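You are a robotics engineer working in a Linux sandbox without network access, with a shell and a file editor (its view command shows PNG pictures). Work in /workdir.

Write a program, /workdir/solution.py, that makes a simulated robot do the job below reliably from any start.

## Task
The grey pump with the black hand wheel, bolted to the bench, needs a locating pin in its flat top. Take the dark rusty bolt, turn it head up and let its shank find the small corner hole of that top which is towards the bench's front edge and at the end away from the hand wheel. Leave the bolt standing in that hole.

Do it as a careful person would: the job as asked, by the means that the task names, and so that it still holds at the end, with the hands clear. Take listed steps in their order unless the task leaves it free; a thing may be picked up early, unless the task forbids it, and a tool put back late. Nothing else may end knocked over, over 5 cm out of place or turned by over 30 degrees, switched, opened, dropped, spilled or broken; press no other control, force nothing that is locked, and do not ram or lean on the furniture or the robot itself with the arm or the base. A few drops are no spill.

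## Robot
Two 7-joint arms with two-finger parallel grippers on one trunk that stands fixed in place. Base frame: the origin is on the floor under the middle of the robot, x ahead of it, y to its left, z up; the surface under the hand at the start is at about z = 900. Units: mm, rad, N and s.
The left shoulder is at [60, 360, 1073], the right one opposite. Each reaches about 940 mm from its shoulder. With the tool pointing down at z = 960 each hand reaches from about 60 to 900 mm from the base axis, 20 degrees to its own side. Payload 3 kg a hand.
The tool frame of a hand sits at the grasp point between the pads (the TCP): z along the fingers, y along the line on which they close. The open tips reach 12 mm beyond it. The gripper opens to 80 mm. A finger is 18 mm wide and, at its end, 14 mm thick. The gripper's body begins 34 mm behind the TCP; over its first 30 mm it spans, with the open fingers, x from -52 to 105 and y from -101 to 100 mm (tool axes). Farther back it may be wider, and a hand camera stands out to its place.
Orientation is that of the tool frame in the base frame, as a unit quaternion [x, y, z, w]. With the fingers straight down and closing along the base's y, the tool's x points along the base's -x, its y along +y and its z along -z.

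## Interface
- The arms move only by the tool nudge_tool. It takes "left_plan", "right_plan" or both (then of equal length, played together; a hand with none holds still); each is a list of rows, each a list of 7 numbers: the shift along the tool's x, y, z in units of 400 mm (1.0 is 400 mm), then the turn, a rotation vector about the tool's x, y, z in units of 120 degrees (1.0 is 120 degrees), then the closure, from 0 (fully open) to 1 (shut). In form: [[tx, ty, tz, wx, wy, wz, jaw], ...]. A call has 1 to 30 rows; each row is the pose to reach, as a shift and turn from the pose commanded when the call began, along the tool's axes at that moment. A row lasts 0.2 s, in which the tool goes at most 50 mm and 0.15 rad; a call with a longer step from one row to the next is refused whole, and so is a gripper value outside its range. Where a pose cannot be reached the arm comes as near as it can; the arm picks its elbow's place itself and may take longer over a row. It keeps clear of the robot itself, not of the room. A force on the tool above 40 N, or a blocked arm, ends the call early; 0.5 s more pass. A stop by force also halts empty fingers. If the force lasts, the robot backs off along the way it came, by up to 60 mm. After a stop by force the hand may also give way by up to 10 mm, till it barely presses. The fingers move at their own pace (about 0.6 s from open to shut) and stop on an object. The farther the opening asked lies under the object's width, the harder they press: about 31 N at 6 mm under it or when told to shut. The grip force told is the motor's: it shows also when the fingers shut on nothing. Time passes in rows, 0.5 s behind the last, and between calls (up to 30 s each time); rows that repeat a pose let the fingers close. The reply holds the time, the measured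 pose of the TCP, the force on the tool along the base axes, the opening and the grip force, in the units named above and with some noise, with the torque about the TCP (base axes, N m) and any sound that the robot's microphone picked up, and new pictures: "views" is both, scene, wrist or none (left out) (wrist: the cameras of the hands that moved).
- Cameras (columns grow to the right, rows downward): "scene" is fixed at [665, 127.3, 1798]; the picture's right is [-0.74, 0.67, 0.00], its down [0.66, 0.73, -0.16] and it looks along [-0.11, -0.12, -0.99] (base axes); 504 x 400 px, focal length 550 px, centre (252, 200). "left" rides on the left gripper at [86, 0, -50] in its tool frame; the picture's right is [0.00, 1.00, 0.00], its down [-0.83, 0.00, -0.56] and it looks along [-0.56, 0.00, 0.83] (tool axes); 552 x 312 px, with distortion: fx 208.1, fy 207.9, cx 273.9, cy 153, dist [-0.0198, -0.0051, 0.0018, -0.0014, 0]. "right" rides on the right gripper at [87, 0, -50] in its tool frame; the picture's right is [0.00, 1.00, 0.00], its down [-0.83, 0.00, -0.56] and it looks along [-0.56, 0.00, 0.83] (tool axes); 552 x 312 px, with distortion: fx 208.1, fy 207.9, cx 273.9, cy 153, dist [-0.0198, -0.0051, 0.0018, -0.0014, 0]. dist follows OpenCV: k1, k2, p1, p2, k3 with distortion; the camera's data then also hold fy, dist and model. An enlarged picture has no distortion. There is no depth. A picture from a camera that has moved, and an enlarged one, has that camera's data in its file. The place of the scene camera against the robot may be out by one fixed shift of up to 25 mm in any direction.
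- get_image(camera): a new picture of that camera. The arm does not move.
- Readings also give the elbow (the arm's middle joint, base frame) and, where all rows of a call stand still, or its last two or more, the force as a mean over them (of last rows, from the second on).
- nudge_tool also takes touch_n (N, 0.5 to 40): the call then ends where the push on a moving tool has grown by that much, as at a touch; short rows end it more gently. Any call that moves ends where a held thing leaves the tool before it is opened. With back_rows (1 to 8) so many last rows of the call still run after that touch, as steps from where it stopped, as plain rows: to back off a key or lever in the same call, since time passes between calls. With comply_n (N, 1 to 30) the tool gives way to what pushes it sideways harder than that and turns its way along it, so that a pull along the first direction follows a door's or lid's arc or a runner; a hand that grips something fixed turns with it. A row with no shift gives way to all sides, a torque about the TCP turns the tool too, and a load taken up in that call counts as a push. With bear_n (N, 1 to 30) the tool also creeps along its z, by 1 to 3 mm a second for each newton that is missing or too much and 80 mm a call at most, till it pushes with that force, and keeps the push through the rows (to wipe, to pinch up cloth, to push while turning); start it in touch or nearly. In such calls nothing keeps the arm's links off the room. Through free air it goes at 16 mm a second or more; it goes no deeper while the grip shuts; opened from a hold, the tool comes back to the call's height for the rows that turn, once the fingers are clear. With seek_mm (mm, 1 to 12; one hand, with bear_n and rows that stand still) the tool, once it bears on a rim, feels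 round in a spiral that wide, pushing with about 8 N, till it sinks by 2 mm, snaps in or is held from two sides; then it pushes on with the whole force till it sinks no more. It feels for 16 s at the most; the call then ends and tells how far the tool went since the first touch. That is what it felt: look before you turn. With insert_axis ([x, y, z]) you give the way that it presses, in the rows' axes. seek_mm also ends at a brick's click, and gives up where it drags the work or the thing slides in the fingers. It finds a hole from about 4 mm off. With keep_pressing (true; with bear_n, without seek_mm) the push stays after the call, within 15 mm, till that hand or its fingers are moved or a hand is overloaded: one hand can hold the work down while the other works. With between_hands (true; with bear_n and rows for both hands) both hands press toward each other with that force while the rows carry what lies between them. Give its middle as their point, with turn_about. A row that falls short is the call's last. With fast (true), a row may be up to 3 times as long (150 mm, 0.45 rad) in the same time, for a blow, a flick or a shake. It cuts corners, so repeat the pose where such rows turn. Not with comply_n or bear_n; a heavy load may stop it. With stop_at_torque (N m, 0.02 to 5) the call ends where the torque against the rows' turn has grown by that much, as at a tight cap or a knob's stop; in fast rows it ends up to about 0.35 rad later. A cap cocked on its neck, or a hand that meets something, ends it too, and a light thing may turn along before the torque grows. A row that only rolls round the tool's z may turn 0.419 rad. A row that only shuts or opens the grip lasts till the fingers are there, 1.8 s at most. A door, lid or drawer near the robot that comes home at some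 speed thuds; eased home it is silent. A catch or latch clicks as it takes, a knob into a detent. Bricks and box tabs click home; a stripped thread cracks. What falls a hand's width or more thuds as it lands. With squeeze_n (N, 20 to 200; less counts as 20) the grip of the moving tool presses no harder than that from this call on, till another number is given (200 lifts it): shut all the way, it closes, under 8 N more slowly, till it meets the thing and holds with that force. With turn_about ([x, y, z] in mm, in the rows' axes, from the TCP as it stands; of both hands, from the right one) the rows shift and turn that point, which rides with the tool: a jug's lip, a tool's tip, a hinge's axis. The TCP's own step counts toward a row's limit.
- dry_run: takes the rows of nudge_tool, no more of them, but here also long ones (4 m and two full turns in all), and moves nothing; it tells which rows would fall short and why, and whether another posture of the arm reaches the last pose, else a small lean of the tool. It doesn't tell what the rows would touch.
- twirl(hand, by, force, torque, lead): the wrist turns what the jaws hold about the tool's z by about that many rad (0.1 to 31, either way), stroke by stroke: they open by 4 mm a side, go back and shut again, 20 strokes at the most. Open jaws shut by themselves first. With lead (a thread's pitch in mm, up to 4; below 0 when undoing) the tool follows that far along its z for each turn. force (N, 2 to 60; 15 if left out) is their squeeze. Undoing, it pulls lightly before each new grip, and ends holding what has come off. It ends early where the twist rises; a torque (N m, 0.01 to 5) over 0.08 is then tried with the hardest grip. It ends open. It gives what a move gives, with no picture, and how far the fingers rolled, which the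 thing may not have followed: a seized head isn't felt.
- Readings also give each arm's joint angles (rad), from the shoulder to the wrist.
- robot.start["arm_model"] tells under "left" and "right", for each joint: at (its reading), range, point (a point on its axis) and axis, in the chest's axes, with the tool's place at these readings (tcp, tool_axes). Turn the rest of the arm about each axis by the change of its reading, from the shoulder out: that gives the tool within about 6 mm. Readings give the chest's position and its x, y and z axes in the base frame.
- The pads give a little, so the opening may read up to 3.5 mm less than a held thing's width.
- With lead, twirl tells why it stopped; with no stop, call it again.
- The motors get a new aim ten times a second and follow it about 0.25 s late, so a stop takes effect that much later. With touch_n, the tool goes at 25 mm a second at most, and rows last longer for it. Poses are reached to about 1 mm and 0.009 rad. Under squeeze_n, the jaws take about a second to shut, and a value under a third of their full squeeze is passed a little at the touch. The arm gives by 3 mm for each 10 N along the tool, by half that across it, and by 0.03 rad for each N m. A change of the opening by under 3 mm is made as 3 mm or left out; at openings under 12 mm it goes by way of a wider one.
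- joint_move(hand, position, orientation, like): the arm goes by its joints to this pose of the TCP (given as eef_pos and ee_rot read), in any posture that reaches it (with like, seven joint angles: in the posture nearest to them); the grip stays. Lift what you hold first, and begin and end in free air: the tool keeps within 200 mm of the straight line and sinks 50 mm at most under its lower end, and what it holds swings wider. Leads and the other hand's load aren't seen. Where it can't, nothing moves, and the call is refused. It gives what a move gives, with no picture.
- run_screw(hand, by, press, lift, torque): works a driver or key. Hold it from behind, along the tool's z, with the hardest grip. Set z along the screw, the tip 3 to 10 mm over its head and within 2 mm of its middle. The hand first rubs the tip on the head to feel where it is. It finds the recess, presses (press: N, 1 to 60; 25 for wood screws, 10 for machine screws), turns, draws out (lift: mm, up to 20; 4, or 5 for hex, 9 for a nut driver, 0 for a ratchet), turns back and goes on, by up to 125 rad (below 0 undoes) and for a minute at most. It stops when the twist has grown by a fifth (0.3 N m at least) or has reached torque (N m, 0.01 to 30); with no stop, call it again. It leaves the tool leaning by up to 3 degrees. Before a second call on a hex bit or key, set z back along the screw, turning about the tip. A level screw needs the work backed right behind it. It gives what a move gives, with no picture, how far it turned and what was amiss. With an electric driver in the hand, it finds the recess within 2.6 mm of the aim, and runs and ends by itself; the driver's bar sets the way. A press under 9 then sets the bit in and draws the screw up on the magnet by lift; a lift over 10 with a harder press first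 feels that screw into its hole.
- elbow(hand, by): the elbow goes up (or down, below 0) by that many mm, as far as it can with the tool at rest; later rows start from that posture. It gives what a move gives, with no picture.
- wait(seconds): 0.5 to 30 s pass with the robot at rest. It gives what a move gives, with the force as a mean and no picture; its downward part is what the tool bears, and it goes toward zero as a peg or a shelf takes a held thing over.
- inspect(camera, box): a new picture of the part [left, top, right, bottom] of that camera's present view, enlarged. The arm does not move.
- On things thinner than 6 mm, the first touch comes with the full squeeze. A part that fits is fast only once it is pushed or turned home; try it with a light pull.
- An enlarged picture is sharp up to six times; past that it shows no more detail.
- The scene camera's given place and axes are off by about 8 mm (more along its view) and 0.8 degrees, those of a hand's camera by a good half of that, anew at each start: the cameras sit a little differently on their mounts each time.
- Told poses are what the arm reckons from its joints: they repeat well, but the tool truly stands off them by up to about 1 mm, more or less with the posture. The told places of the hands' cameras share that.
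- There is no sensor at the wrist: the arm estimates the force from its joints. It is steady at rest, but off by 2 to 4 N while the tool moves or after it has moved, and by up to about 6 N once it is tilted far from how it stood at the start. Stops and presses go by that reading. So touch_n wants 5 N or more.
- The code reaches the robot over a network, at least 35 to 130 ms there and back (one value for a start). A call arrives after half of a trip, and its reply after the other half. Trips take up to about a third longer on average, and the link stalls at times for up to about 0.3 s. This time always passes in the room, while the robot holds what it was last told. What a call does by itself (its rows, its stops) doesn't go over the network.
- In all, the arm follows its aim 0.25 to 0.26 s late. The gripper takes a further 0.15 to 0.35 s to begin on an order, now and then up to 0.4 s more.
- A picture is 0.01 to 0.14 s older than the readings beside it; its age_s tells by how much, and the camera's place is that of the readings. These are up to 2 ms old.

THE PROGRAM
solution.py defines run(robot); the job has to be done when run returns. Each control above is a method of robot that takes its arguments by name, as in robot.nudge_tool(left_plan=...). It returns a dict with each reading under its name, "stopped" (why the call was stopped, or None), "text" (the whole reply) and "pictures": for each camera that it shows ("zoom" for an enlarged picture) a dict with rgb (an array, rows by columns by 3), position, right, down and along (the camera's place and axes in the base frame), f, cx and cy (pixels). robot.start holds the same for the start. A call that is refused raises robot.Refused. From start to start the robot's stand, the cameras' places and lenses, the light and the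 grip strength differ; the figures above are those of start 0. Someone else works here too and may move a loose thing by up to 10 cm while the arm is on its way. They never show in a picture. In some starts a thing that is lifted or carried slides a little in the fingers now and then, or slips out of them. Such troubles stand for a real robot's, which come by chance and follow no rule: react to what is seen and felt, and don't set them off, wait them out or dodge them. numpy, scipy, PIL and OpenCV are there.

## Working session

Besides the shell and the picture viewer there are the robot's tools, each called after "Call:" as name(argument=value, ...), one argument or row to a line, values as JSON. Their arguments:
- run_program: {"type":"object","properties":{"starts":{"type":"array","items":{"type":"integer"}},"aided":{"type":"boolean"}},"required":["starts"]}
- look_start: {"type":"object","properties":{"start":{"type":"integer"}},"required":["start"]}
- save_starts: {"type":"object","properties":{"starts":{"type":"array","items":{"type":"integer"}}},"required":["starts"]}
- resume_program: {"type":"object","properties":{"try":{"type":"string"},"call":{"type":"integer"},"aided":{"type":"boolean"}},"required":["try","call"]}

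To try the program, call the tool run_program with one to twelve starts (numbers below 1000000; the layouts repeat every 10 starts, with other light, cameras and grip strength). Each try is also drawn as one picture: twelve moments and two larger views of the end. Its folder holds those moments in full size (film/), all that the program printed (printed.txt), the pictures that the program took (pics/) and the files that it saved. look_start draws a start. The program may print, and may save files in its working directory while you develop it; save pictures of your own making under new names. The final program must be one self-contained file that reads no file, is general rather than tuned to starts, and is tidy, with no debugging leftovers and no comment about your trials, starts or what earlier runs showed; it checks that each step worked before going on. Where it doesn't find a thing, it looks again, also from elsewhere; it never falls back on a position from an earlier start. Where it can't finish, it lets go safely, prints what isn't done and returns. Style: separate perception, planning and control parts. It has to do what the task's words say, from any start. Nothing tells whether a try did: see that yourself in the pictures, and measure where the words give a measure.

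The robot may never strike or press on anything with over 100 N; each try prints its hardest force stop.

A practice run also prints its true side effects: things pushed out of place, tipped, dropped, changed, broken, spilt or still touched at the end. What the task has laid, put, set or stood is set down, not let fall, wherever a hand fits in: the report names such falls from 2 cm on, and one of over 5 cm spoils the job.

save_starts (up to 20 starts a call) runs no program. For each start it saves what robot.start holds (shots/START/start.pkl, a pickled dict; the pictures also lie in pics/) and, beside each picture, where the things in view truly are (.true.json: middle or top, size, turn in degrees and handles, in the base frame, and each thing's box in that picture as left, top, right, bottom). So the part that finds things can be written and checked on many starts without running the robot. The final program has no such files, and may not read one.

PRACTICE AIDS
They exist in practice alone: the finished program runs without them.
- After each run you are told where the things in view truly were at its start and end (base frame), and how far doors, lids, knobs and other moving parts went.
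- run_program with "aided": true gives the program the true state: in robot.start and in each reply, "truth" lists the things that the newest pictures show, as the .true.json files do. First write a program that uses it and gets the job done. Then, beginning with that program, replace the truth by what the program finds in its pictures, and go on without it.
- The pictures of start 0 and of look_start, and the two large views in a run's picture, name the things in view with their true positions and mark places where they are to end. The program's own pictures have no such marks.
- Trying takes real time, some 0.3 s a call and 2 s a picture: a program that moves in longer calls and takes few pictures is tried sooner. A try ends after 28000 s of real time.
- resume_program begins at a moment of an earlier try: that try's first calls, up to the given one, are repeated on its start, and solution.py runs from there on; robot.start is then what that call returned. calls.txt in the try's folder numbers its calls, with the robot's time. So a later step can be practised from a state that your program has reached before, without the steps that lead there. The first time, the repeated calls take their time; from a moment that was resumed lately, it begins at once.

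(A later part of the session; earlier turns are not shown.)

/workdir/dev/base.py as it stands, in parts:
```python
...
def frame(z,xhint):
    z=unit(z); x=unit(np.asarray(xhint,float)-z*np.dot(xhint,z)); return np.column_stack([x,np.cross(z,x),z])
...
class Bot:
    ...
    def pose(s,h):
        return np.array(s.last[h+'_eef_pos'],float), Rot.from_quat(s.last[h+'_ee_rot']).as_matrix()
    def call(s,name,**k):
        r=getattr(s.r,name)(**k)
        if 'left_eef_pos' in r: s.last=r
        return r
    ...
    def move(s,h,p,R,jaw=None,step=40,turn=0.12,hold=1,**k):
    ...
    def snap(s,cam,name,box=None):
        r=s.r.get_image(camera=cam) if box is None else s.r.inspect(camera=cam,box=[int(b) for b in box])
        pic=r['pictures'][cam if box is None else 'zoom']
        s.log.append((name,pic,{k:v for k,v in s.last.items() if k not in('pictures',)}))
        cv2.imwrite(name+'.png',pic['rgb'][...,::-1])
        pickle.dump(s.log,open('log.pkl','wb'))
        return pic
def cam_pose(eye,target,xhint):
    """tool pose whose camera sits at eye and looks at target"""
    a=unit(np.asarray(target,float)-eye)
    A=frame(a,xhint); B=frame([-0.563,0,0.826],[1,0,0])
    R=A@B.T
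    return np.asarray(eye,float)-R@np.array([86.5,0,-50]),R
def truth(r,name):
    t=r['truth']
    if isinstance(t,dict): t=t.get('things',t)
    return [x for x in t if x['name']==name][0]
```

View /workdir/dev/t1.png

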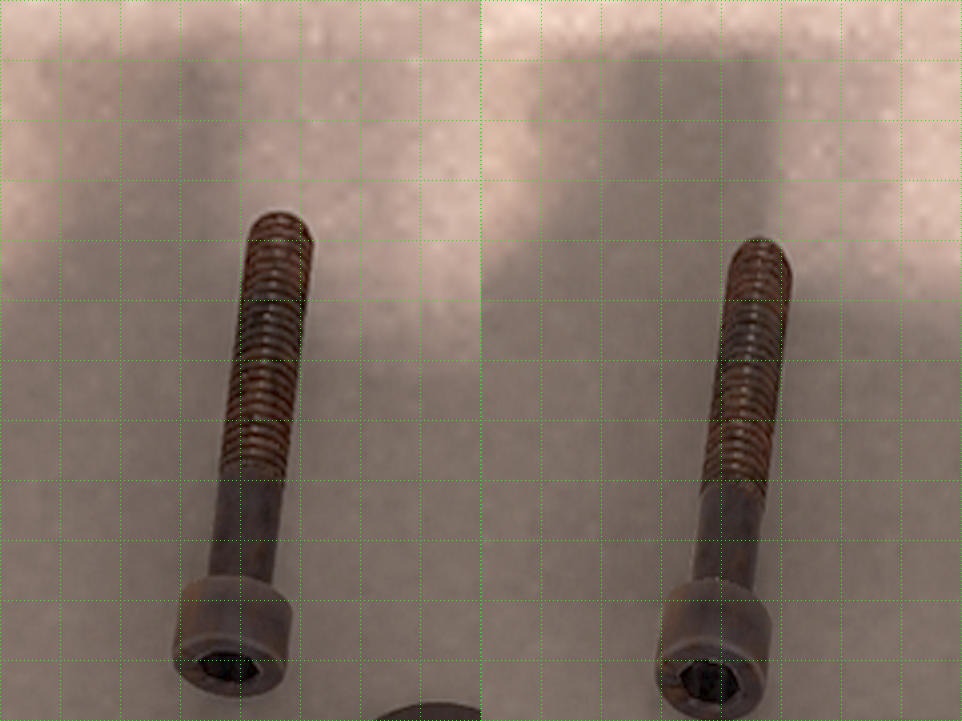

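View /workdir/dev/t2.png

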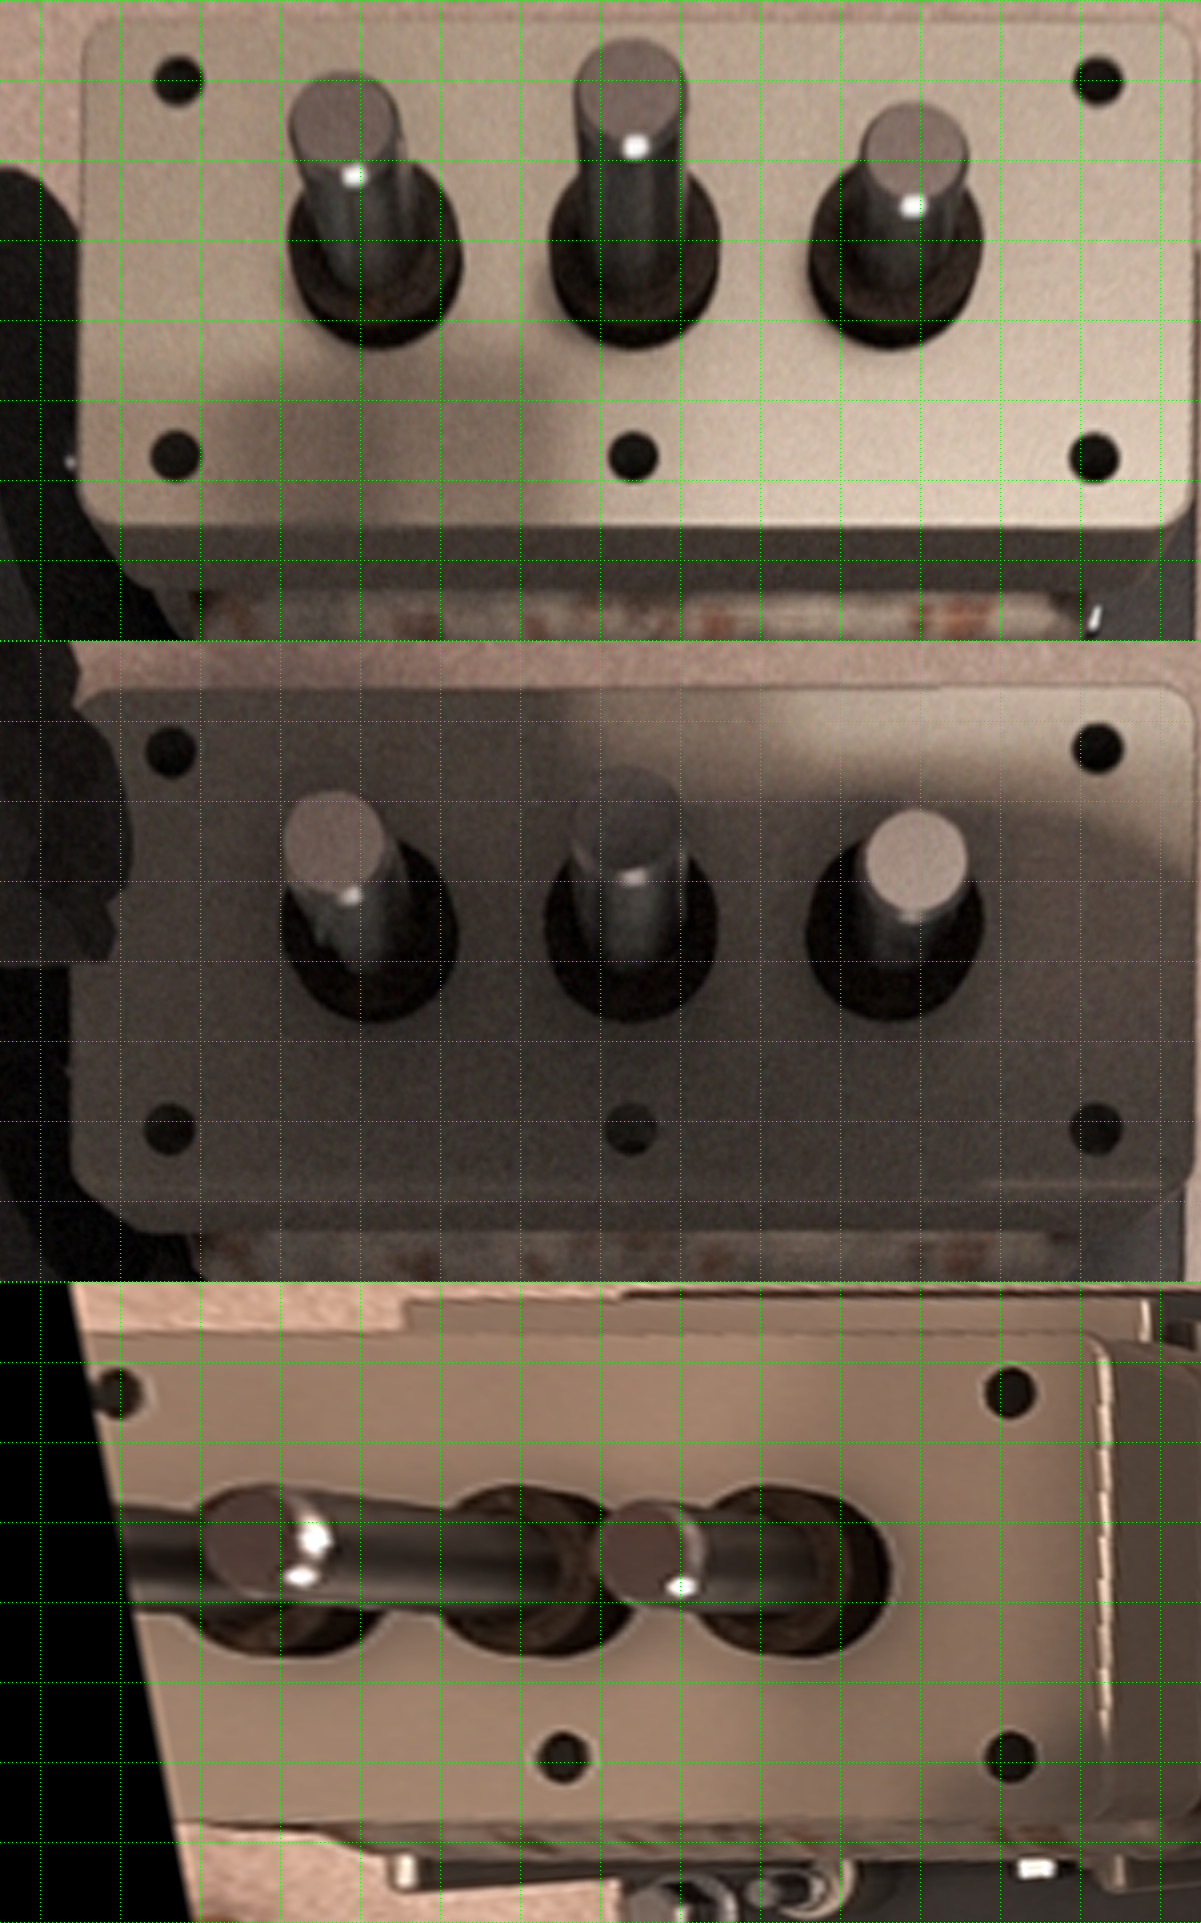

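```bash
cd /workdir; cat > dev/kin.py <<'EOF'
import numpy as np, pickle
from scipy.spatial.transform import Rotation as Rot
class Kin:
    def __init__(s,start,h):
        m=start['arm_model'][h]
        s.q0=np.array(m['at']); s.lim=np.array(m['range']); s.c=np.array(start['chest position'])
        s.P=np.array(m['point'])+s.c; s.A=np.array(m['axis']); s.A/=np.linalg.norm(s.A,axis=1)[:,None]
        s.tcp=np.array(m['tcp'])+s.c; s.T=np.array(m['tool_axes']).T
    def fk(s,q):
        R=np.eye(3); t=np.zeros(3); P=[];A=[]
        Rs=Rot.from_rotvec(s.A*(q-s.q0)[:,None]).as_matrix()
        for i in range(7):
            P.append(R@s.P[i]+t); A.append(R@s.A[i])
            t=t+R@(s.P[i]-Rs[i]@s.P[i]); R=R@Rs[i]
        return R@s.tcp+t,R@s.T,np.array(P),np.array(A)
    def ik(s,p,R,q,it=100,margin=0.05):
        q=np.array(q,float)
        for _ in range(it):
            x,Q,P,A=s.fk(q)
            e=np.r_[(p-x)/300,Rot.from_matrix(R@Q.T).as_rotvec()]
            if np.linalg.norm(e)<1e-4: return q
            J=np.vstack([np.cross(A,x-P).T/300,A.T])
            d=J.T@np.linalg.solve(J@J.T+1e-3*np.eye(6),e)
            q=np.clip(q+d*min(1,0.3/np.abs(d).max()),s.lim[:,0]+margin,s.lim[:,1]-margin)
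        return None
def side(az,tilt):
    az,tilt=np.radians([az,tilt]); z=np.array([np.cos(az)*np.cos(tilt),np.sin(az)*np.cos(tilt),-np.sin(tilt)])
    x=np.array([0,0,1.])-z*z[2]; x/=np.linalg.norm(x); return np.column_stack([x,np.cross(z,x),z])
EOF
python3 -c "
import sys;sys.path.insert(0,'dev')
from kin import *
np.set_printoptions(precision=2,suppress=True,linewidth=200)
st=pickle.load(open('shots/0/start.pkl','rb'))
K=Kin(st,'right')
L=pickle.load(open('runs/002_start0/log.pkl','rb'))
for n,p,r in L[::2]:
    x,Q,P,A=K.fk(np.array(r['right_joint angles'])); print(x-r['right_eef_pos'],Rot.from_matrix(Q.T@Rot.from_quat(r['right_ee_rot']).as_matrix()).as_rotvec())
rng=np.random.default_rng(0)
for hole in ([718,156,1000],[768,106,1000],[768,156,1000]):
  for tilt in (0,15):
    for az in (30,45,60,75,90,105):
        R=side(az,tilt); p=np.array(hole)-8*R[:,2]
        S=[]
        for k in range(40):
            q=K.ik(p,R,np.array([.3,.6,.1,1.4,0,1.5,.4])+rng.normal(size=7)*[.3,.3,.7,.3,1,.5,1.5],it=50)
            if q is not None:
                x,Q,P,A=K.fk(q); m=np.minimum(q-K.lim[:,0],K.lim[:,1]-q).min()
                S.append((min(m,.35)*200+min(P[4][2],1010)+min(P[3][2],1150)*.3,q,P[3],P[4],m))
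        S.sort(key=lambda t:-t[0])
        print(hole,tilt,az,len(S),*(S[0][1:] if S else ()))
"
```

```text
[ 0.39 -0.45  0.42] [ 0.  0. -0.]
[ 0.56 -0.52  0.24] [-0.  0.  0.]
[-0.07 -0.14 -0.68] [-0. -0.  0.]
[ 0.66 -0.32  0.34] [-0.  0.  0.]
[-0.03 -0.44 -0.19] [-0. -0. -0.]
[0.04 0.25 0.13] [-0.  0.  0.]
[718, 156, 1000] 0 30 0
[718, 156, 1000] 0 45 0
[718, 156, 1000] 0 60 24 [0.03 0.92 0.78 1.45 2.27 0.51 0.16] [ 344.82 -292.97 1218.19] [ 598.56  -23.36 1086.96] 0.5961697852171364
[718, 156, 1000] 0 75 28 [-0.12  1.11  1.04  1.41  1.53  0.47  0.58] [ 368.07 -326.25 1176.25] [ 615.97  -39.3  1073.78] 0.6190588283342686
[718, 156, 1000] 0 90 30 [0.24 0.93 0.36 1.27 1.62 1.03 0.89] [ 344.03 -259.51 1199.15] [ 649.87  -59.05 1055.71] 0.7950916653079286
[718, 156, 1000] 0 105 30 [0.42 1.11 0.01 0.93 1.63 1.42 1.1 ] [ 352.02 -229.48 1139.1 ] [ 697.98  -72.   1040.07] 0.6162058333074478
[718, 156, 1000] 15 30 15 [ 0.16  0.83  0.64  1.44 -2.64  0.44 -0.89] [ 326.24 -266.41 1237.45] [ 584.71    0.21 1109.38] 0.2256252907191425
[718, 156, 1000] 15 45 16 [ 1.13  0.81 -0.59  1.42  2.67  0.4   0.83] [ 219.59 -129.09 1239.85] [ 536.36   65.75 1113.37] 0.19335716472346887
[718, 156, 1000] 15 60 32 [0.17 0.85 0.68 1.36 2.03 0.22 0.51] [ 326.66 -260.7  1233.37] [ 586.7    14.88 1129.77] 0.7933346932070269
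[718, 156, 1000] 15 75 29 [ 0.69  0.75 -0.16  1.43  1.92  0.8   0.99] [ 280.95 -196.06 1248.96] [ 596.25  -13.55 1102.09] 0.9408595908104342
[718, 156, 1000] 15 90 33 [0.26 0.87 0.38 1.28 1.34 0.85 1.11] [ 334.03 -255.77 1216.96] [ 639.36  -41.5  1093.84] 0.8532807599507427
[718, 156, 1000] 15 105 34 [0.13 1.12 0.64 0.98 0.84 1.08 1.29] [ 363.77 -269.38 1151.77] [ 688.38  -60.55 1078.86] 0.609657222402995
[768, 106, 1000] 0 30 0
[768, 106, 1000] 0 45 22 [-0.09  1.01  0.9   1.39  2.63  0.46 -0.28] [ 360.14 -322.63 1196.4 ] [ 633.18  -63.31 1084.61] 0.23079204949156562
[768, 106, 1000] 0 60 23 [ 0.81  0.82 -0.42  1.48  2.51  0.96  0.74] [ 278.35 -178.35 1234.18] [ 608.86  -50.44 1064.76] 0.35250586745015555
[768, 106, 1000] 0 75 25 [0.41 0.85 0.04 1.34 2.01 1.01 0.81] [ 326.78 -240.87 1218.98] [ 651.    -85.29 1060.93] 0.8543726813411494
[768, 106, 1000] 0 90 29 [0.35 1.   0.04 1.11 1.74 1.23 0.99] [ 349.99 -249.43 1174.81] [ 694.24 -109.05 1048.  ] 0.7292963268259198
[768, 106, 1000] 0 105 0
[768, 106, 1000] 15 30 10 [-0.14  1.08  1.    1.37 -2.71  0.43 -1.21] [ 366.15 -333.03 1183.69] [ 636.26  -65.25 1085.54] 0.1496500432936596
[768, 106, 1000] 15 45 34 [ 0.9   0.8  -0.41  1.37  2.51  0.42  0.83] [ 259.69 -162.37 1239.47] [ 586.08   15.9  1113.05] 0.3523442527612648
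[768, 106, 1000] 15 60 32 [ 0.74  0.77 -0.28  1.4   2.14  0.65  0.96] [ 280.09 -190.6  1244.8 ] [ 608.2   -26.53 1104.37] 0.7224266437441629
[768, 106, 1000] 15 75 32 [ 0.6   0.81 -0.19  1.33  1.84  0.89  1.06] [ 305.01 -212.94 1231.13] [ 642.9   -64.03 1097.11] 0.9141274071630204
[768, 106, 1000] 15 90 34 [0.2  0.96 0.36 1.13 1.24 0.96 1.18] [ 352.1  -272.11 1189.81] [ 686.53  -93.11 1087.81] 0.7639500653831177
[768, 106, 1000] 15 105 6 [0.11 1.44 1.03 0.51 0.31 1.27 1.51] [ 369.27 -254.92 1071.24] [ 736.55 -115.98 1061.05] 0.2852601181154366
[768, 156, 1000] 0 30 3 [ 1.3   1.21 -1.05  1.2  -2.79  0.39  0.63] [ 212.05  -80.75 1147.27] [ 555.75   93.47 1071.03] 0.06784067820923934
[768, 156, 1000] 0 45 10 [ 0.    1.15  0.97  1.19  2.68  0.37 -0.43] [ 367.58 -291.74 1159.24] [ 642.14  -22.27 1079.87] 0.18174040160834393
[768, 156, 1000] 0 60 18 [0.17 0.99 0.63 1.23 2.12 0.5  0.39] [ 348.02 -261.96 1191.84] [ 631.58  -13.56 1081.46] 0.7415075700696524
[768, 156, 1000] 0 75 26 [0.32 0.96 0.3  1.18 1.86 0.82 0.8 ] [ 341.12 -240.27 1188.4 ] [ 651.08  -35.32 1061.05] 0.7637311390261111
[768, 156, 1000] 0 90 27 [ 0.5   1.1  -0.1   0.94  1.86  1.21  1.07] [ 344.77 -215.78 1142.13] [ 690.86  -59.05 1042.36] 0.6244782308507983
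[768, 156, 1000] 0 105 0
[768, 156, 1000] 15 30 13 [ 0.35  0.93  0.37  1.13 -2.58  0.25 -0.82] [ 329.85 -228.54 1201.75] [ 633.7     4.38 1113.91] 0.2804553450016609
[768, 156, 1000] 15 45 37 [0.63 0.89 0.05 1.09 2.49 0.18 0.57] [ 298.84 -181.78 1206.6 ] [ 600.96   56.35 1127.14] 0.3722531421171822
[768, 156, 1000] 15 60 32 [0.36 0.9  0.4  1.19 1.83 0.31 0.87] [ 324.24 -224.63 1209.11] [ 613.24   22.45 1110.5 ] 0.8249891412272029
[768, 156, 1000] 15 75 31 [0.27 0.95 0.46 1.17 1.4  0.56 1.12] [ 339.72 -245.09 1196.42] [ 640.46  -14.53 1092.99] 0.7772816907435304
[768, 156, 1000] 15 90 33 [ 0.48  1.05 -0.02  0.94  1.51  1.05  1.24] [ 340.49 -217.22 1160.23] [ 684.68  -44.4  1083.02] 0.6828012308411004
[768, 156, 1000] 15 105 0
```

```bash
cd /workdir; cat dev/base.py > solution.py; cat >> solution.py <<'EOF'
def side(az,tilt):
    az,tilt=np.radians([az,tilt]); z=np.array([np.cos(az)*np.cos(tilt),np.sin(az)*np.cos(tilt),-np.sin(tilt)])
    return frame(z,[0,0,1])
def zoom_at(b,cam,name,X,half=46):
    p=b.snap(cam,name)
    d=np.asarray(X)-p['position']; u=p['cx']+p['f']*(d@p['right'])/(d@p['along']); v=p['cy']+p['f']*(d@p['down'])/(d@p['along'])
    return b.snap(cam,name+'z',[u-half,v-half,u+half,v+half])
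def run(robot):
    b=Bot(robot)
    t=truth(robot.start,'rusty bolt')
    bolt=np.array(t['centre']); hole=np.array(truth(robot.start,'front right bolt hole')['top'])+[0,0,12]
    a=np.radians(t['yaw']+90); d=np.array([np.cos(a),np.sin(a),0])
    R=frame([0,0,-1],-d)
    g=bolt-3.5*d; g[2]=912
    b.move('right',g+[0,0,30],R,jaw=0.8)
    zoom_at(b,'right','pre',bolt)
    p,Q=cam_pose(g+[-150,120,90],g+[0,0,-30],[0,0,-1])
    print(p,Q)
    b.move('right',g+[0,0,5],R)
    r=b.move('right',g+[0,0,-4],R,step=1,touch_n=5,hold=0); print(r['text'])
    r=b.call('wait',seconds=0.5); print(r['right_contact_force'],r['right_eef_pos'])
    p,_=b.pose('right')
    b.move('right',p+[0,0,1],R); p,_=b.pose('right')
    zoom_at(b,'right','down',bolt)
    r=b.move('right',p,R,jaw=1,hold=5); print(r['text'])
    zoom_at(b,'right','shut',bolt)
    r=b.move('right',p+[0,0,100],R); print(r['text'])
    zoom_at(b,'right','lift',bolt+[0,0,100])
    print([x for x in b.snap('right','tmp') and robot.get_image(camera='right')['truth'] if x['name']=='rusty bolt'])
    S=side(85,0)
    up=hole+[0,0,23.5+15]-9*S[:,2]
    b.move('right',up+[0,-60,40],S)
    b.move('right',up,S)
    zoom_at(b,'right','over',hole+[0,0,15])
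    print([x for x in robot.get_image(camera='right')['truth'] if x['name']=='rusty bolt'])
    for i,(az,el,dist,yaw) in enumerate([(140,35,190,0),(100,40,190,0),(160,30,190,0)]):
        az,el=np.radians([az,el]); v=np.array([np.cos(az)*np.cos(el),np.sin(az)*np.cos(el),np.sin(el)])
        eye=hole+v*dist
        p,Q=cam_pose(eye,hole+[0,0,-20],[0,0,-1])
        print('left',p,Q[:,2])
        b.move('left',p+v*40+[0,0,30],Q)
        b.move('left',p,Q)
        zoom_at(b,'left','side%d'%i,hole+[0,0,20])
        b.move('left',p+v*40+[0,0,30],Q)
    b.move('right',up-[0,0,12],S)
    zoom_at(b,'right','near',hole+[0,0,5])
    zoom_at(b,'left','nearl',hole+[0,0,15])
EOF
```

```text
(no output)
```

```bash
cd /workdir; python3 -c "
import sys;sys.path.insert(0,'dev')
from kin import *
from base import *
np.set_printoptions(precision=2,suppress=True,linewidth=200)
st=pickle.load(open('shots/0/start.pkl','rb'))
K=Kin(st,'left')
for hole in (np.array([718,156,982.]),np.array([768,106,982.])):
  for i,(az,el,dist,yaw) in enumerate([(140,35,190,0),(100,40,190,0),(160,30,190,0)]):
        az,el=np.radians([az,el]); v=np.array([np.cos(az)*np.cos(el),np.sin(az)*np.cos(el),np.sin(el)])
        eye=hole+v*dist
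        p,Q=cam_pose(eye,hole+[0,0,-20],[0,0,-1])
        q=K.ik(p,Q,K.q0)
        print('left',eye,p,Q[:,2],Q[:,0],q, K.fk(q)[2][[3,4]].ravel() if q is not None else '')
"
```

```text
left [ 598.77  256.04 1090.98] [ 673.05  193.72 1066.88] [ 0.21 -0.18 -0.96] [-0.74  0.62 -0.28] [ 0.1   0.15  0.15  1.97  0.14  0.78 -0.54] [ 185.11  335.09 1373.72  544.36  242.07 1244.98]
left [ 692.73  299.34 1104.13] [ 709.17  206.1  1072.22] [ 0.03 -0.19 -0.98] [-0.17  0.97 -0.2 ] [ 0.03  0.33  0.18  1.65  0.14  1.09 -1.26] [ 238.24  339.25 1345.97  614.92  257.97 1269.81]
left [ 563.38  212.28 1077.  ] [ 656.04  178.55 1060.93] [ 0.33 -0.12 -0.93] [-0.88  0.32 -0.35] [ 0.13  0.08  0.16  2.12  0.01  0.58 -0.07] [ 164.31  332.52 1381.33  507.86  226.18 1223.36]
left [ 648.77  206.04 1090.98] [ 723.05  143.72 1066.88] [ 0.21 -0.18 -0.96] [-0.74  0.62 -0.28] [ 0.13  0.33  0.19  1.72  0.06  0.84 -0.44] [ 236.6   321.72 1345.15  596.49  201.37 1243.73]
left [ 742.73  249.34 1104.13] [ 759.17  156.1  1072.22] [ 0.03 -0.19 -0.98] [-0.17  0.97 -0.2 ] [ 0.07  0.54  0.23  1.34  0.07  1.19 -1.15] [ 290.52  324.84 1301.81  666.69  216.87 1268.11]
left [ 613.38  162.28 1077.  ] [ 706.04  128.55 1060.93] [ 0.33 -0.12 -0.93] [-0.88  0.32 -0.35] [ 0.17  0.26  0.19  1.87 -0.08  0.65  0.04] [ 216.18  317.7  1356.78  561.04  185.23 1223.32]
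```

```bash
cd /workdir; python3 - <<'EOF'
s=open('solution.py').read()
s=s.replace("[(140,35,190,0),(100,40,190,0),(160,30,190,0)]","[(115,30,270,0),(140,25,270,0),(165,25,270,0)]").replace("cam_pose(eye,hole+[0,0,-20],[0,0,-1])","cam_pose(eye,hole+[0,0,-40],[0,0,-1])")
open('solution.py','w').write(s)
EOF
```

```text
(no output)
```

Call:
run_program(
  starts=[0],
  aided=true,
)

```text
start 0: the program ran to its end; ended at 35 s after 42 calls; force stops 0; side effects: rusty bolt is still touched; picture: runs/003_start0/film.png
truly, at the start (base frame, mm): rusty bolt middle [716.0, -65.0, 904.0], turned -97.0 degrees; front right bolt hole top [718.0, 156.0, 970.0], turned -90.0 degrees; left pump plunger middle [740.0, 240.0, 987.0], slid to -0.0 (shut -4.0, open 4.0); worn oil seal middle [740.0, 240.0, 984.0], turned -90.0 degrees; middle pump plunger middle [740.0, 210.0, 991.0], slid to 3.5 (shut -4.0, open 4.0); worn oil seal middle [740.0, 210.0, 984.0], turned -40.0 degrees; worn oil seal middle [740.0, 180.0, 984.0], turned 10.0 degrees; right pump plunger middle [740.0, 180.0, 984.0], slid to -3.5 (shut -4.0, open 4.0); pump hand wheel middle [740.0, 296.0, 948.0], turned to 0.0 degrees (shut 0.0, open 360.0); valve plug middle [660.0, 420.0, 951.0], turned -90.0 degrees; valve plug middle [660.0, 450.0, 951.0], turned -90.0 degrees; valve plug middle [660.0, 480.0, 951.0], turned -90.0 degrees; brass pump head middle [660.0, 450.0, 924.0], turned -90.0 degrees; hex key middle [630.0, 85.0, 902.0], turned -10.0 degrees; scuffed brass spacer middle [651.0, -200.0, 904.0], turned -70.0 degrees; water seal middle [630.0, -231.0, 902.0], turned 10.0 degrees
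truly, at the end (base frame, mm): rusty bolt middle [718.0, 157.0, 1005.0], turned 166.0 degrees; front right bolt hole top [718.0, 156.0, 970.0], turned -90.0 degrees; worn oil seal middle [740.0, 180.0, 984.0], turned 10.0 degrees; right pump plunger middle [740.0, 180.0, 984.0], slid to -3.5 (shut -4.0, open 4.0); middle pump plunger middle [740.0, 210.0, 991.0], slid to 3.5 (shut -4.0, open 4.0); worn oil seal middle [740.0, 210.0, 984.0], turned -40.0 degrees; left pump plunger middle [740.0, 240.0, 987.0], slid to -0.0 (shut -4.0, open 4.0); worn oil seal middle [740.0, 240.0, 984.0], turned -90.0 degrees; hex key middle [630.0, 85.0, 902.0], turned -10.0 degrees; pump hand wheel middle [740.0, 296.0, 948.0], turned to 0.0 degrees (shut 0.0, open 360.0); used check valve middle [912.0, 238.0, 910.0], turned -72.0 degrees; large o-ring middle [636.0, -65.0, 901.0], turned 0.0 degrees; used check valve middle [942.0, 200.0, 910.0], turned 0.0 degrees; large o-ring middle [627.0, -63.0, 902.0], turned -70.0 degrees; steel parts tray middle [930.0, 240.0, 911.0], turned -90.0 degrees; back-up washer middle [685.0, -82.0, 902.0], turned -56.0 degrees
truly, parts that move: left pump plunger slides from -4 (shut) to 4 (open) mm: -0 at the start, -0 to -0 on the way, -0 at the end; middle pump plunger slides from -4 (shut) to 4 (open) mm: 3.5 at the start, 3.5 to 3.5 on the way, 3.5 at the end; right pump plunger slides from -4 (shut) to 4 (open) mm: -3.5 at the start, -3.5 to -3.5 on the way, -3.5 at the end; pump hand wheel turns from 0 (shut) to 360 (open) degrees: 0 at the start, 0 to 0 on the way, 0 at the end; torn carton flap turns from 0 (shut) to 120 (open) degrees: -0 at the start, -0 to -0 on the way, -0 at the end
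yaw': -98.0, 'tilt': 86, 'foot_top_z': [998.0, 1012.0]}]
right to [ 717.2   87.  1060.5] err [-0.12 -0.33 -0.9 ] [-0.0028 -0.0061  0.0017] stop None F [0.9, -0.7, 0.3] w 4.5 q [-0.047, 0.77, 0.635, 1.51, 1.555, 0.901, 0.862]
right to [ 717.2  147.  1020.5] err [-0.42  1.07 -0.1 ] [ 0.0032  0.0081 -0.0016] stop None F [0.5, -0.3, 1.5] w 4.5 q [0.08, 0.929, 0.632, 1.346, 1.552, 0.838, 0.826]
[{'name': 'rusty bolt', 'centre': [718.0, 158.0, 1017.0], 'size': [10.0, 10.0, 40.0], 'yaw': 166.0, 'tilt': 4, 'foot_top_z': [996.0, 1037.0]}]
left [ 660.61213174  279.06868064 1097.73157368] [ 0.13696269 -0.29371743 -0.94602922]
left to [ 646.   310.5 1147.7] err [-0.27 -0.16  0.27] [ 0.0018  0.0001 -0.0004] stop None F [1.0, -0.3, 2.3] w 80.1 q [0.01, -0.002, -0.007, 1.922, 0.335, 1.103, -1.265]
left to [ 660.6  279.1 1097.7] err [ 0.29  0.53 -0.03] [ 0.0007  0.003  -0.003 ] stop None F [-1.0, 0.6, 0.7] w 80.1 q [0.042, 0.077, 0.024, 1.957, 0.347, 0.977, -1.244]
left to [ 646.   310.5 1147.7] err [-0.27 -0.56 -0.43] [-0.0064 -0.0017  0.001 ] stop None F [0.5, 1.5, 0.4] w 80.1 q [0.01, -0.007, -0.005, 1.93, 0.335, 1.089, -1.269]
left [ 606.58959571  249.48442915 1084.78071318] [ 0.30570713 -0.25651874 -0.91691946]
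left to [ 578.8  272.8 1131.7] err [-0.12  0.11  0.21] [0.002  0.0028 0.0018] stop None F [0.4, 1.2, -1.2] w 80.1 q [0.028, -0.269, 0.084, 2.311, 0.353, 0.784, -0.799]
left to [ 606.6  249.5 1084.8] err [ 0.51 -0.38  0.02] [ 0.0013 -0.002  -0.0038] stop None F [-0.9, 3.4, -0.3] w 80.1 q [0.054, -0.129, 0.112, 2.293, 0.374, 0.648, -0.791]
left to [ 578.8  272.8 1131.7] err [-0.82  0.41  0.21] [0.0018 0.0007 0.0044] stop None F [0.5, 2.6, -0.3] w 80.1 q [0.033, -0.271, 0.079, 2.316, 0.354, 0.78, -0.803]
left [ 577.51965609  193.6415947  1084.78071318] [ 0.38547426 -0.10328752 -0.91691946]
left to [ 542.5  203.  1131.7] err [-0.1  -0.22 -0.49] [-0.0006 -0.0019 -0.0056] stop None F [-0.1, 1.9, 1.0] w 80.1 q [-0.047, -0.377, 0.349, 2.423, 0.176, 0.667, -0.066]
left to [ 577.5  193.6 1084.8] err [ 0.48 -0.34  0.02] [ 0.0017 -0.0001  0.0043] stop None F [-2.6, 1.2, -0.5] w 80.1 q [-0.077, -0.202, 0.387, 2.386, 0.108, 0.536, -0.03]
left to [ 542.5  203.  1131.7] err [ 0.2  -0.12  0.51] [-0.0015  0.0004 -0.0014] stop None F [-0.9, 2.1, -0.8] w 80.1 q [-0.045, -0.377, 0.346, 2.421, 0.173, 0.672, -0.066]
right to [ 717.2  147.  1008.5] err [-0.22  0.17  0.5 ] [-0.0058 -0.0071  0.0027] stop None F [0.5, 0.2, -0.9] w 4.5 q [0.086, 0.939, 0.627, 1.347, 1.553, 0.824, 0.819]
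```

```bash
cd /workdir; head -c 4000 runs/003_start0/printed.txt; cat > dev/sheet.py <<'EOF'
import sys,cv2,numpy as np,glob
out,d,cols=sys.argv[1],sys.argv[2],int(sys.argv[3]); names=sys.argv[4:]
ims=[]
for k in names:
    im=cv2.imread(f'{d}/{k}.png'); im=(255*(im/255.)**0.75).astype(np.uint8)
    cv2.putText(im,k,(3,12),0,0.45,(0,255,255)); ims.append(im)
H=max(i.shape[0] for i in ims);W=max(i.shape[1] for i in ims)
ims=[cv2.copyMakeBorder(i,0,H-i.shape[0]+2,0,W-i.shape[1]+2,0) for i in ims]
while len(ims)%cols: ims.append(ims[0]*0)
cv2.imwrite(out,np.vstack([np.hstack(ims[i:i+cols]) for i in range(0,len(ims),cols)]))
EOF
python3 dev/sheet.py dev/t1.png runs/003_start0 2 pre prez down downz shut shutz lift liftz;  python3 dev/sheet.py dev/t2.png runs/003_start0 3 over overz nearz side0 side1 side2 side0z side1z side2z near nearl nearlz
```

```text
right to [712.5 -64.6 942. ] err [-0.43 -0.33 -0.5 ] [ 0.      0.     -0.0001] stop None F [1.2, -1.9, -0.4] w 16.5 q [0.346, 0.649, 0.103, 1.464, -0.073, 1.033, 0.586]
[640.07241256  -6.61051657 991.03547093] [[-7.14853863e-01  6.24695048e-01  3.14229299e-01]
 [ 5.71883090e-01  7.80868809e-01 -2.51383439e-01]
 [-4.02409848e-01  2.77555756e-17 -9.15459619e-01]]
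right to [712.5 -64.6 917. ] err [-0.03  0.57  0.2 ] [ 0.      0.     -0.0001] stop None F [1.4, 0.0, 0.4] w 16.5 q [0.347, 0.681, 0.101, 1.477, -0.075, 0.988, 0.588]
right to [712.5 -64.6 908. ] err [0.27 0.27 4.2 ] [ 0.      0.     -0.0001] stop stopped in row 9 (right hand): the force on the tool changed by as much as was asked; the commanded pose now lies on the row's line, as far along as the tool got F [2.6, -1.4, 2.1] w 16.5 q [0.347, 0.689, 0.099, 1.477, -0.077, 0.981, 0.59]
t: 6.5
left_eef_pos: [614.3, 280.2, 1206.4]
left_ee_rot: [0.0, 1.0, 0.0, 0.0]
left_contact_force: [-1.3, 0.6, 1.0]
left_wrist_torque: [-0.28, -0.13, -0.1]
left_grip_width: 80.1
left_finger_force: 0.1
left_joint angles: [0.056, -0.009, 0.087, 1.73, 0.0, 1.419, 0.143]
left_elbow: [138.9, 348.2, 1389.8]
right_eef_pos: [712.8, -64.3, 912.2]
right_ee_rot: [0.061, 0.998, 0.0, 0.0]
right_contact_force: [2.6, -1.4, 2.1]
right_wrist_torque: [0.23, 0.19, 0.12]
right_grip_width: 16.5
right_finger_force: 0.0
right_joint angles: [0.347, 0.689, 0.099, 1.477, -0.077, 0.981, 0.59]
right_elbow: [306.1, -262.0, 1265.0]
right joints allow a turn about the tool's z of: [1.745, -4.538]
chest position: [0.1, -0.1, 1073.0]
chest axes: [[1.0, 0.0, 0.0], [0.0, 1.0, 0.0], [0.0, 0.0, 1.0]]
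stopped in row 9 (right hand): the force on the tool changed by as much as was asked; the commanded pose now lies on the row's line, as far along as the tool got
[2.5, -1.2, 1.8] [712.8, -64.2, 912.2]
right to [712.8 -64.2 913.2] err [ 0.1 -0.1  0. ] [ 0.      0.     -0.0001] stop None F [2.1, -1.6, 1.2] w 16.5 q [0.347, 0.688, 0.099, 1.477, -0.077, 0.981, 0.588]
right to [712.9 -64.3 913.2] err [ 0.   0.  -0.1] [ 0.      0.     -0.0001] stop None F [2.1, -1.8, 1.3] w 4.5 q [0.347, 0.688, 0.099, 1.477, -0.077, 0.981, 0.588]
t: 11.1
left_eef_pos: [614.3, 280.2, 1206.3]
left_ee_rot: [0.0, 1.0, 0.0, 0.0]
left_contact_force: [-1.3, 0.5, 1.0]
left_mean force: [-1.3, 0.55, 1.0]
left_wrist_torque: [-0.27, -0.15, -0.1]
left_grip_width: 80.1
left_finger_force: 0.1
left_joint angles: [0.056, -0.009, 0.087, 1.73, 0.0, 1.419, 0.143]
left_elbow: [138.9, 348.2, 1389.8]
right_eef_pos: [712.9, -64.3, 913.1]
right_ee_rot: [0.061, 0.998, 0.0, 0.0]
right_contact_force: [2.1, -1.8, 1.3]
right_mean force: [2.13, -1.68, 1.02]
right_wrist_torque: [0.38, 0.22, -0.03]
right_grip_width: 4.5
right_finger_force: 31.3
right_joint angles: [0.347, 0.688, 0.099, 1.477, -0.077, 0.981, 0.588]
right_elbow: [305.0, -263.0, 1265.0]
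right joints allow a turn about the tool's z of: [1.745, -4.538]
chest position: [0.1, -0.1, 1073.0]
chest axes: [[1.0, 0.0, 0.0], [0.0, 1.0, 0.0], [0.0, 0.0, 1.0]]
right to [ 712.9  -64.3 1013.2] err [ 0.  -0.5  0.5] [ 0.      0.     -0.0001] stop None F [0.1, -0.5, 0.4] w 4.5 q [0.346, 0.583, 0.106, 1.384, -0.063, 1.178, 0.579]
t: 12.7
left_eef_pos: [614.2, 280.2, 1206.4]
left_ee_rot: [0.0, 1.0, 0.0, 0.0]
left_contact_force: [-0.9, 1.5, 0.3]
left_wrist_torque: [-0.24, -0.11, -0.16]
left_grip_width: 80.1
left_finger_force: 0.0
left_joint angles: [0.056, -0.009, 0.087, 1.73, 0.0, 1.419, 0.143]
left_elbow: [138.9, 348.2, 1389.8]
right_eef_pos: [712.9, -64.8, 1013.7]
right_ee_rot: [0.061, 0.998, 0.0, 0.0]
right_contact_force: [0.1, -0.5, 0.4]
right_wrist_torque: [0.0, -0.18, 0.03]
right_grip_width: 4.5
right_finger_force: 31.0
right_joint angles: [0.346, 0.583, 0.106, 1.384, -0.063, 1.178, 0.579]
right_elbow: [285.0, -270.1, 1292.0]
right joints allow a turn about the tool's z of: [1.571, -4.538]
chest position: [0.0, -0.1, 1073.0]
chest axes: [[1.0, 0.0, 0.0001], [0.0, 1.0, 0.0], [-0.0001, 0.0, 1.0]]
[{'name': 'rusty bolt', 'centre': [717.0, 
```

View /workdir/dev/t1.png

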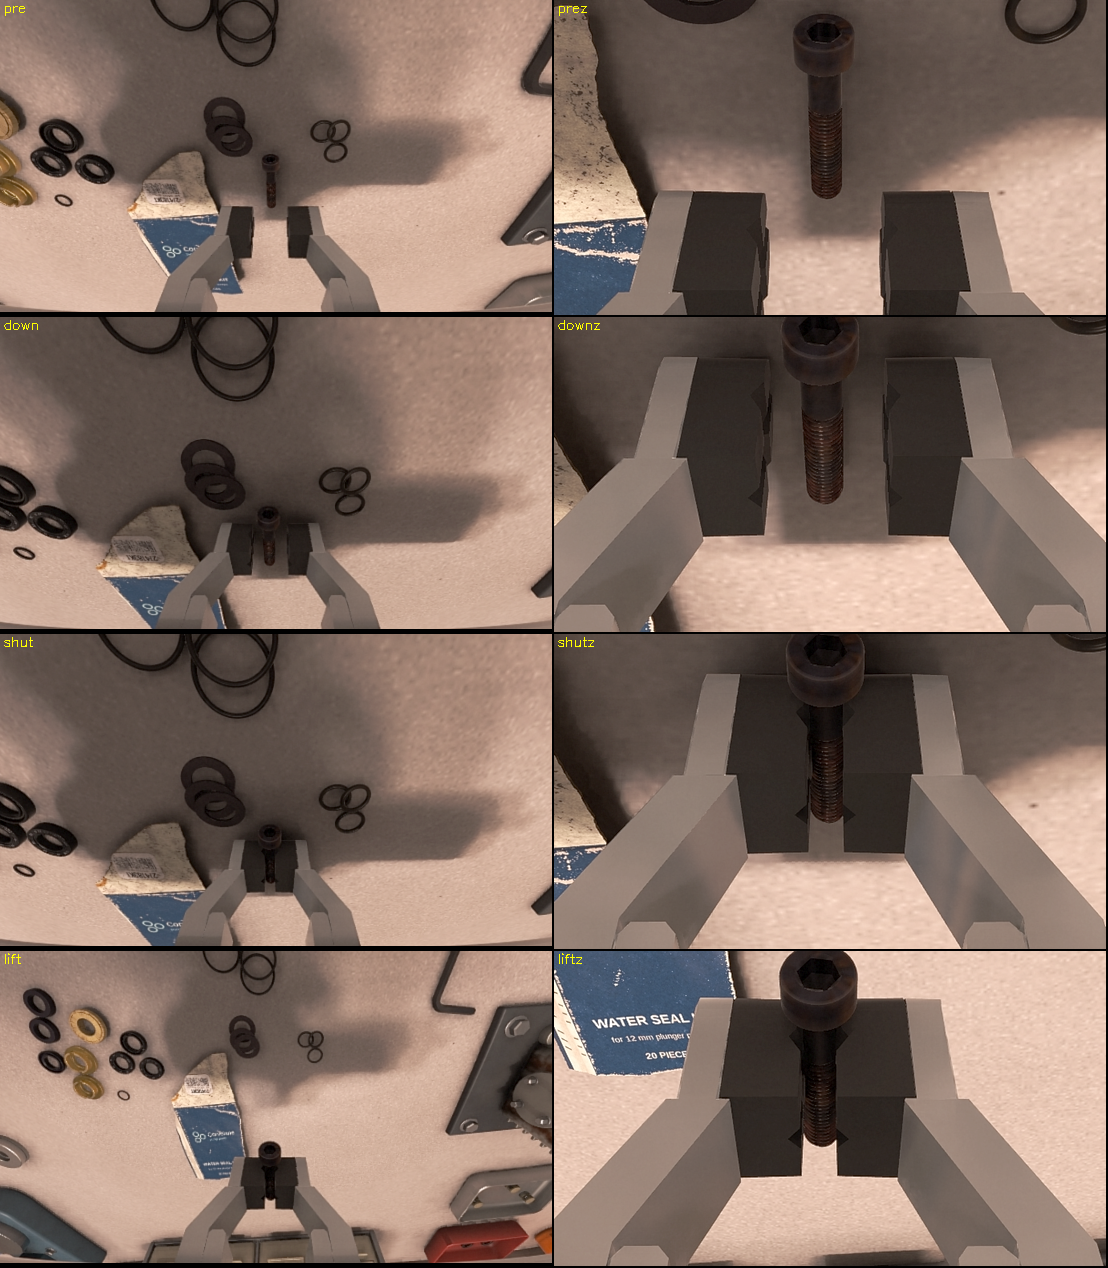

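View /workdir/dev/t2.png

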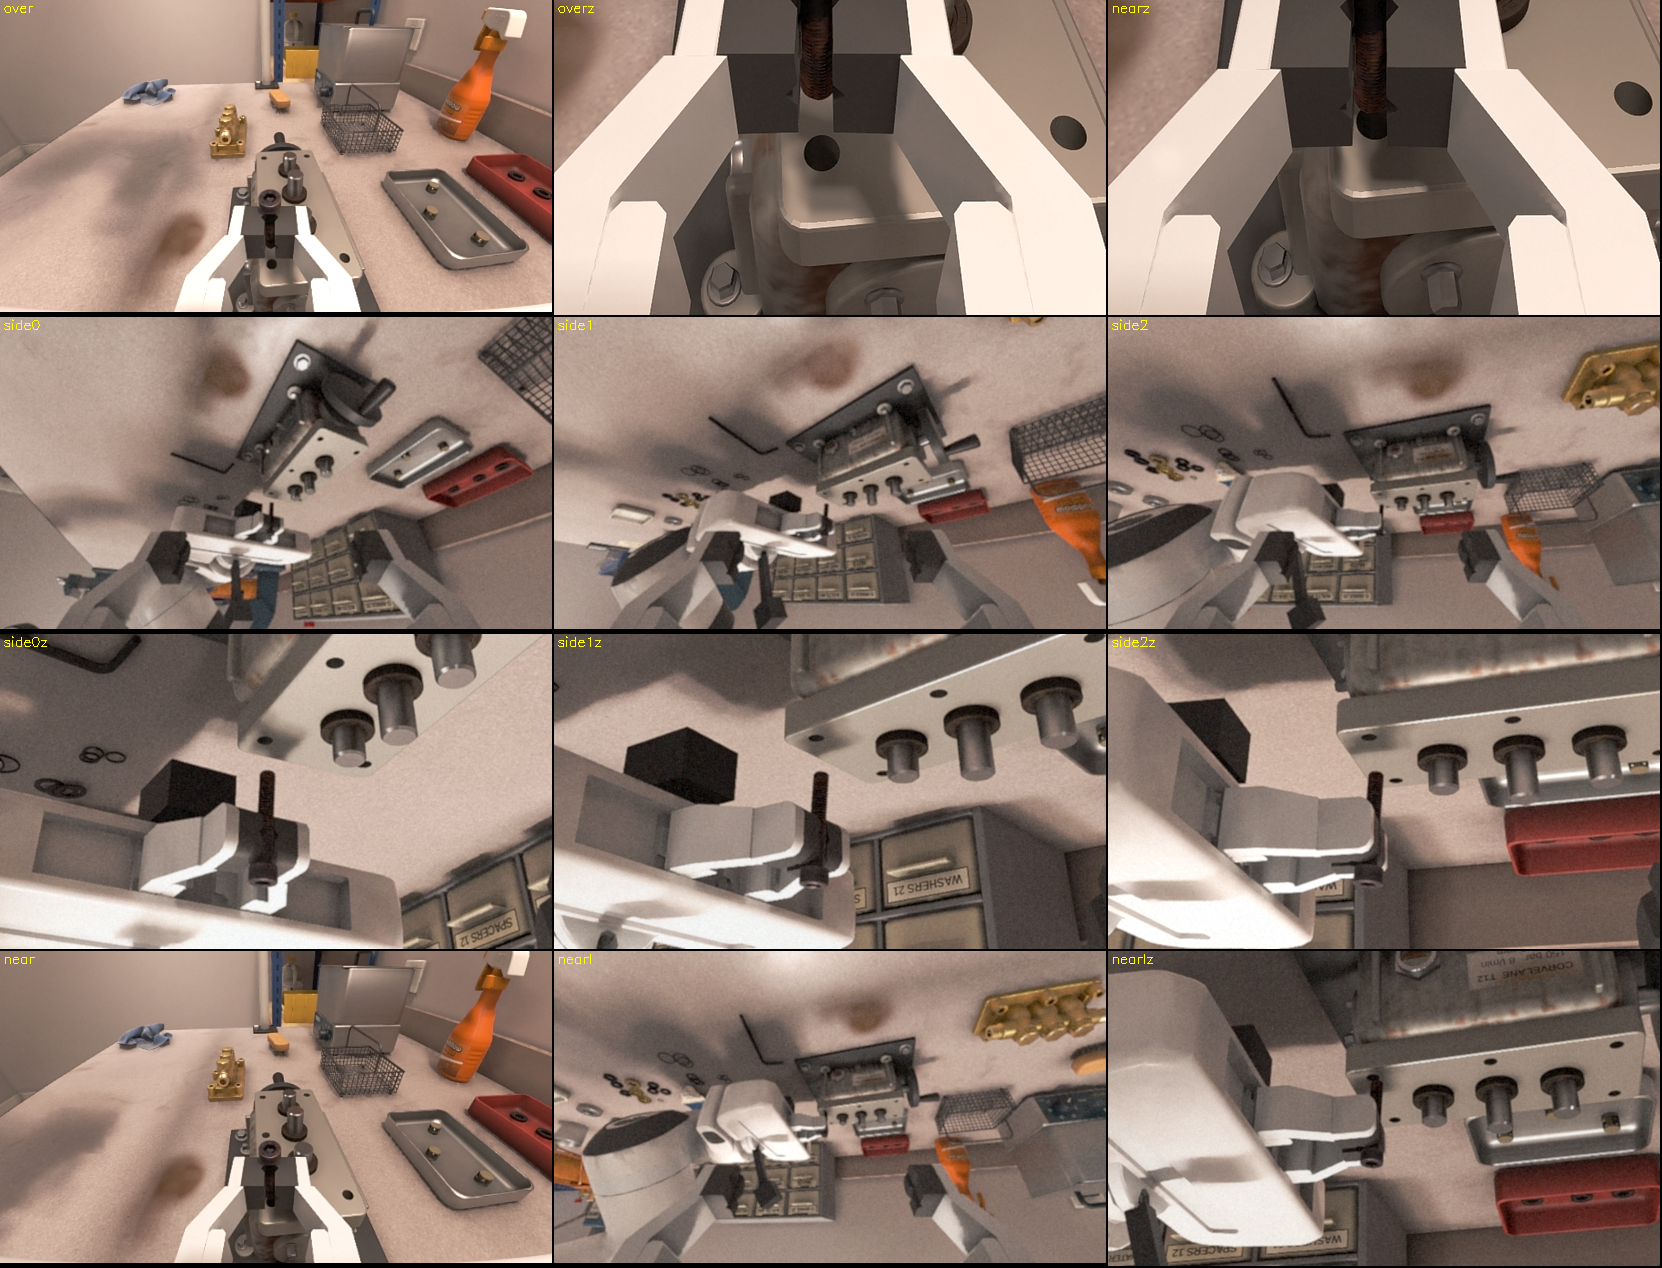

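```bash
cd /workdir; tail -5 runs/003_start0/calls.txt; cat >> dev/base.py <<'EOF'
def side(az,tilt):
    az,tilt=np.radians([az,tilt]); z=np.array([np.cos(az)*np.cos(tilt),np.sin(az)*np.cos(tilt),-np.sin(tilt)])
    return frame(z,[0,0,1])
def zoom_at(b,cam,name,X,half=46):
    p=b.snap(cam,name)
    d=np.asarray(X)-p['position']; u=p['cx']+p['f']*(d@p['right'])/(d@p['along']); v=p['cy']+p['f']*(d@p['down'])/(d@p['along'])
    return b.snap(cam,name+'z',[u-half,v-half*.565,u+half,v+half*.565])
def tb(robot,cam='left'):
    print('TRUTH',[{k:x[k] for k in('centre','tilt','yaw','foot_top_z')} for x in robot.get_image(camera=cam)['truth'] if x['name']=='rusty bolt'])
EOF
cat dev/base.py > solution.py; cat >> solution.py <<'EOF'
def run(robot):
    b=Bot(robot); b.jaw['right']=1.
    b.call('wait',seconds=0.5)
    hole=np.array([718,156,982.])
    p,R=b.pose('right')
    S=side(85,-4)
    tip=p+R@np.array([-23.5,0,9.5])
    p=hole+[0,0,3]-S@np.array([-23.5,0,11.3])
    b.move('right',p,S)
    tb(robot); zoom_at(b,'left','a',hole+[0,0,12]); zoom_at(b,'right','ar',hole+[0,0,5])
    r=b.move('right',p-[0,0,17],S,step=1,touch_n=6,hold=0)
    tb(robot); zoom_at(b,'left','b',hole+[0,0,12]); zoom_at(b,'right','br',hole+[0,0,5])
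    p,R=b.pose('right')
    r=b.call('nudge_tool',right_plan=[[0,0,0,0,0,0,1]]*5,bear_n=8,seek_mm=4,insert_axis=[float(x) for x in R.T@[0,0,-1]])
    print(r['text'])
    tb(robot); zoom_at(b,'left','c',hole+[0,0,12]); zoom_at(b,'right','cr',hole+[0,0,5])
    p,R=b.pose('right')
    b.move('right',p,R,jaw=0.8,hold=4)
    tb(robot); zoom_at(b,'left','d',hole+[0,0,12])
    b.move('right',p-R[:,2]*40,R)
    tb(robot); zoom_at(b,'left','e',hole+[0,0,12]); zoom_at(b,'right','er',hole+[0,0,15])
EOF
```

```text
38 34.6 s nudge_tool
39 34.7 s get_image
40 34.8 s inspect
41 34.9 s get_image
42 35.0 s inspect
```

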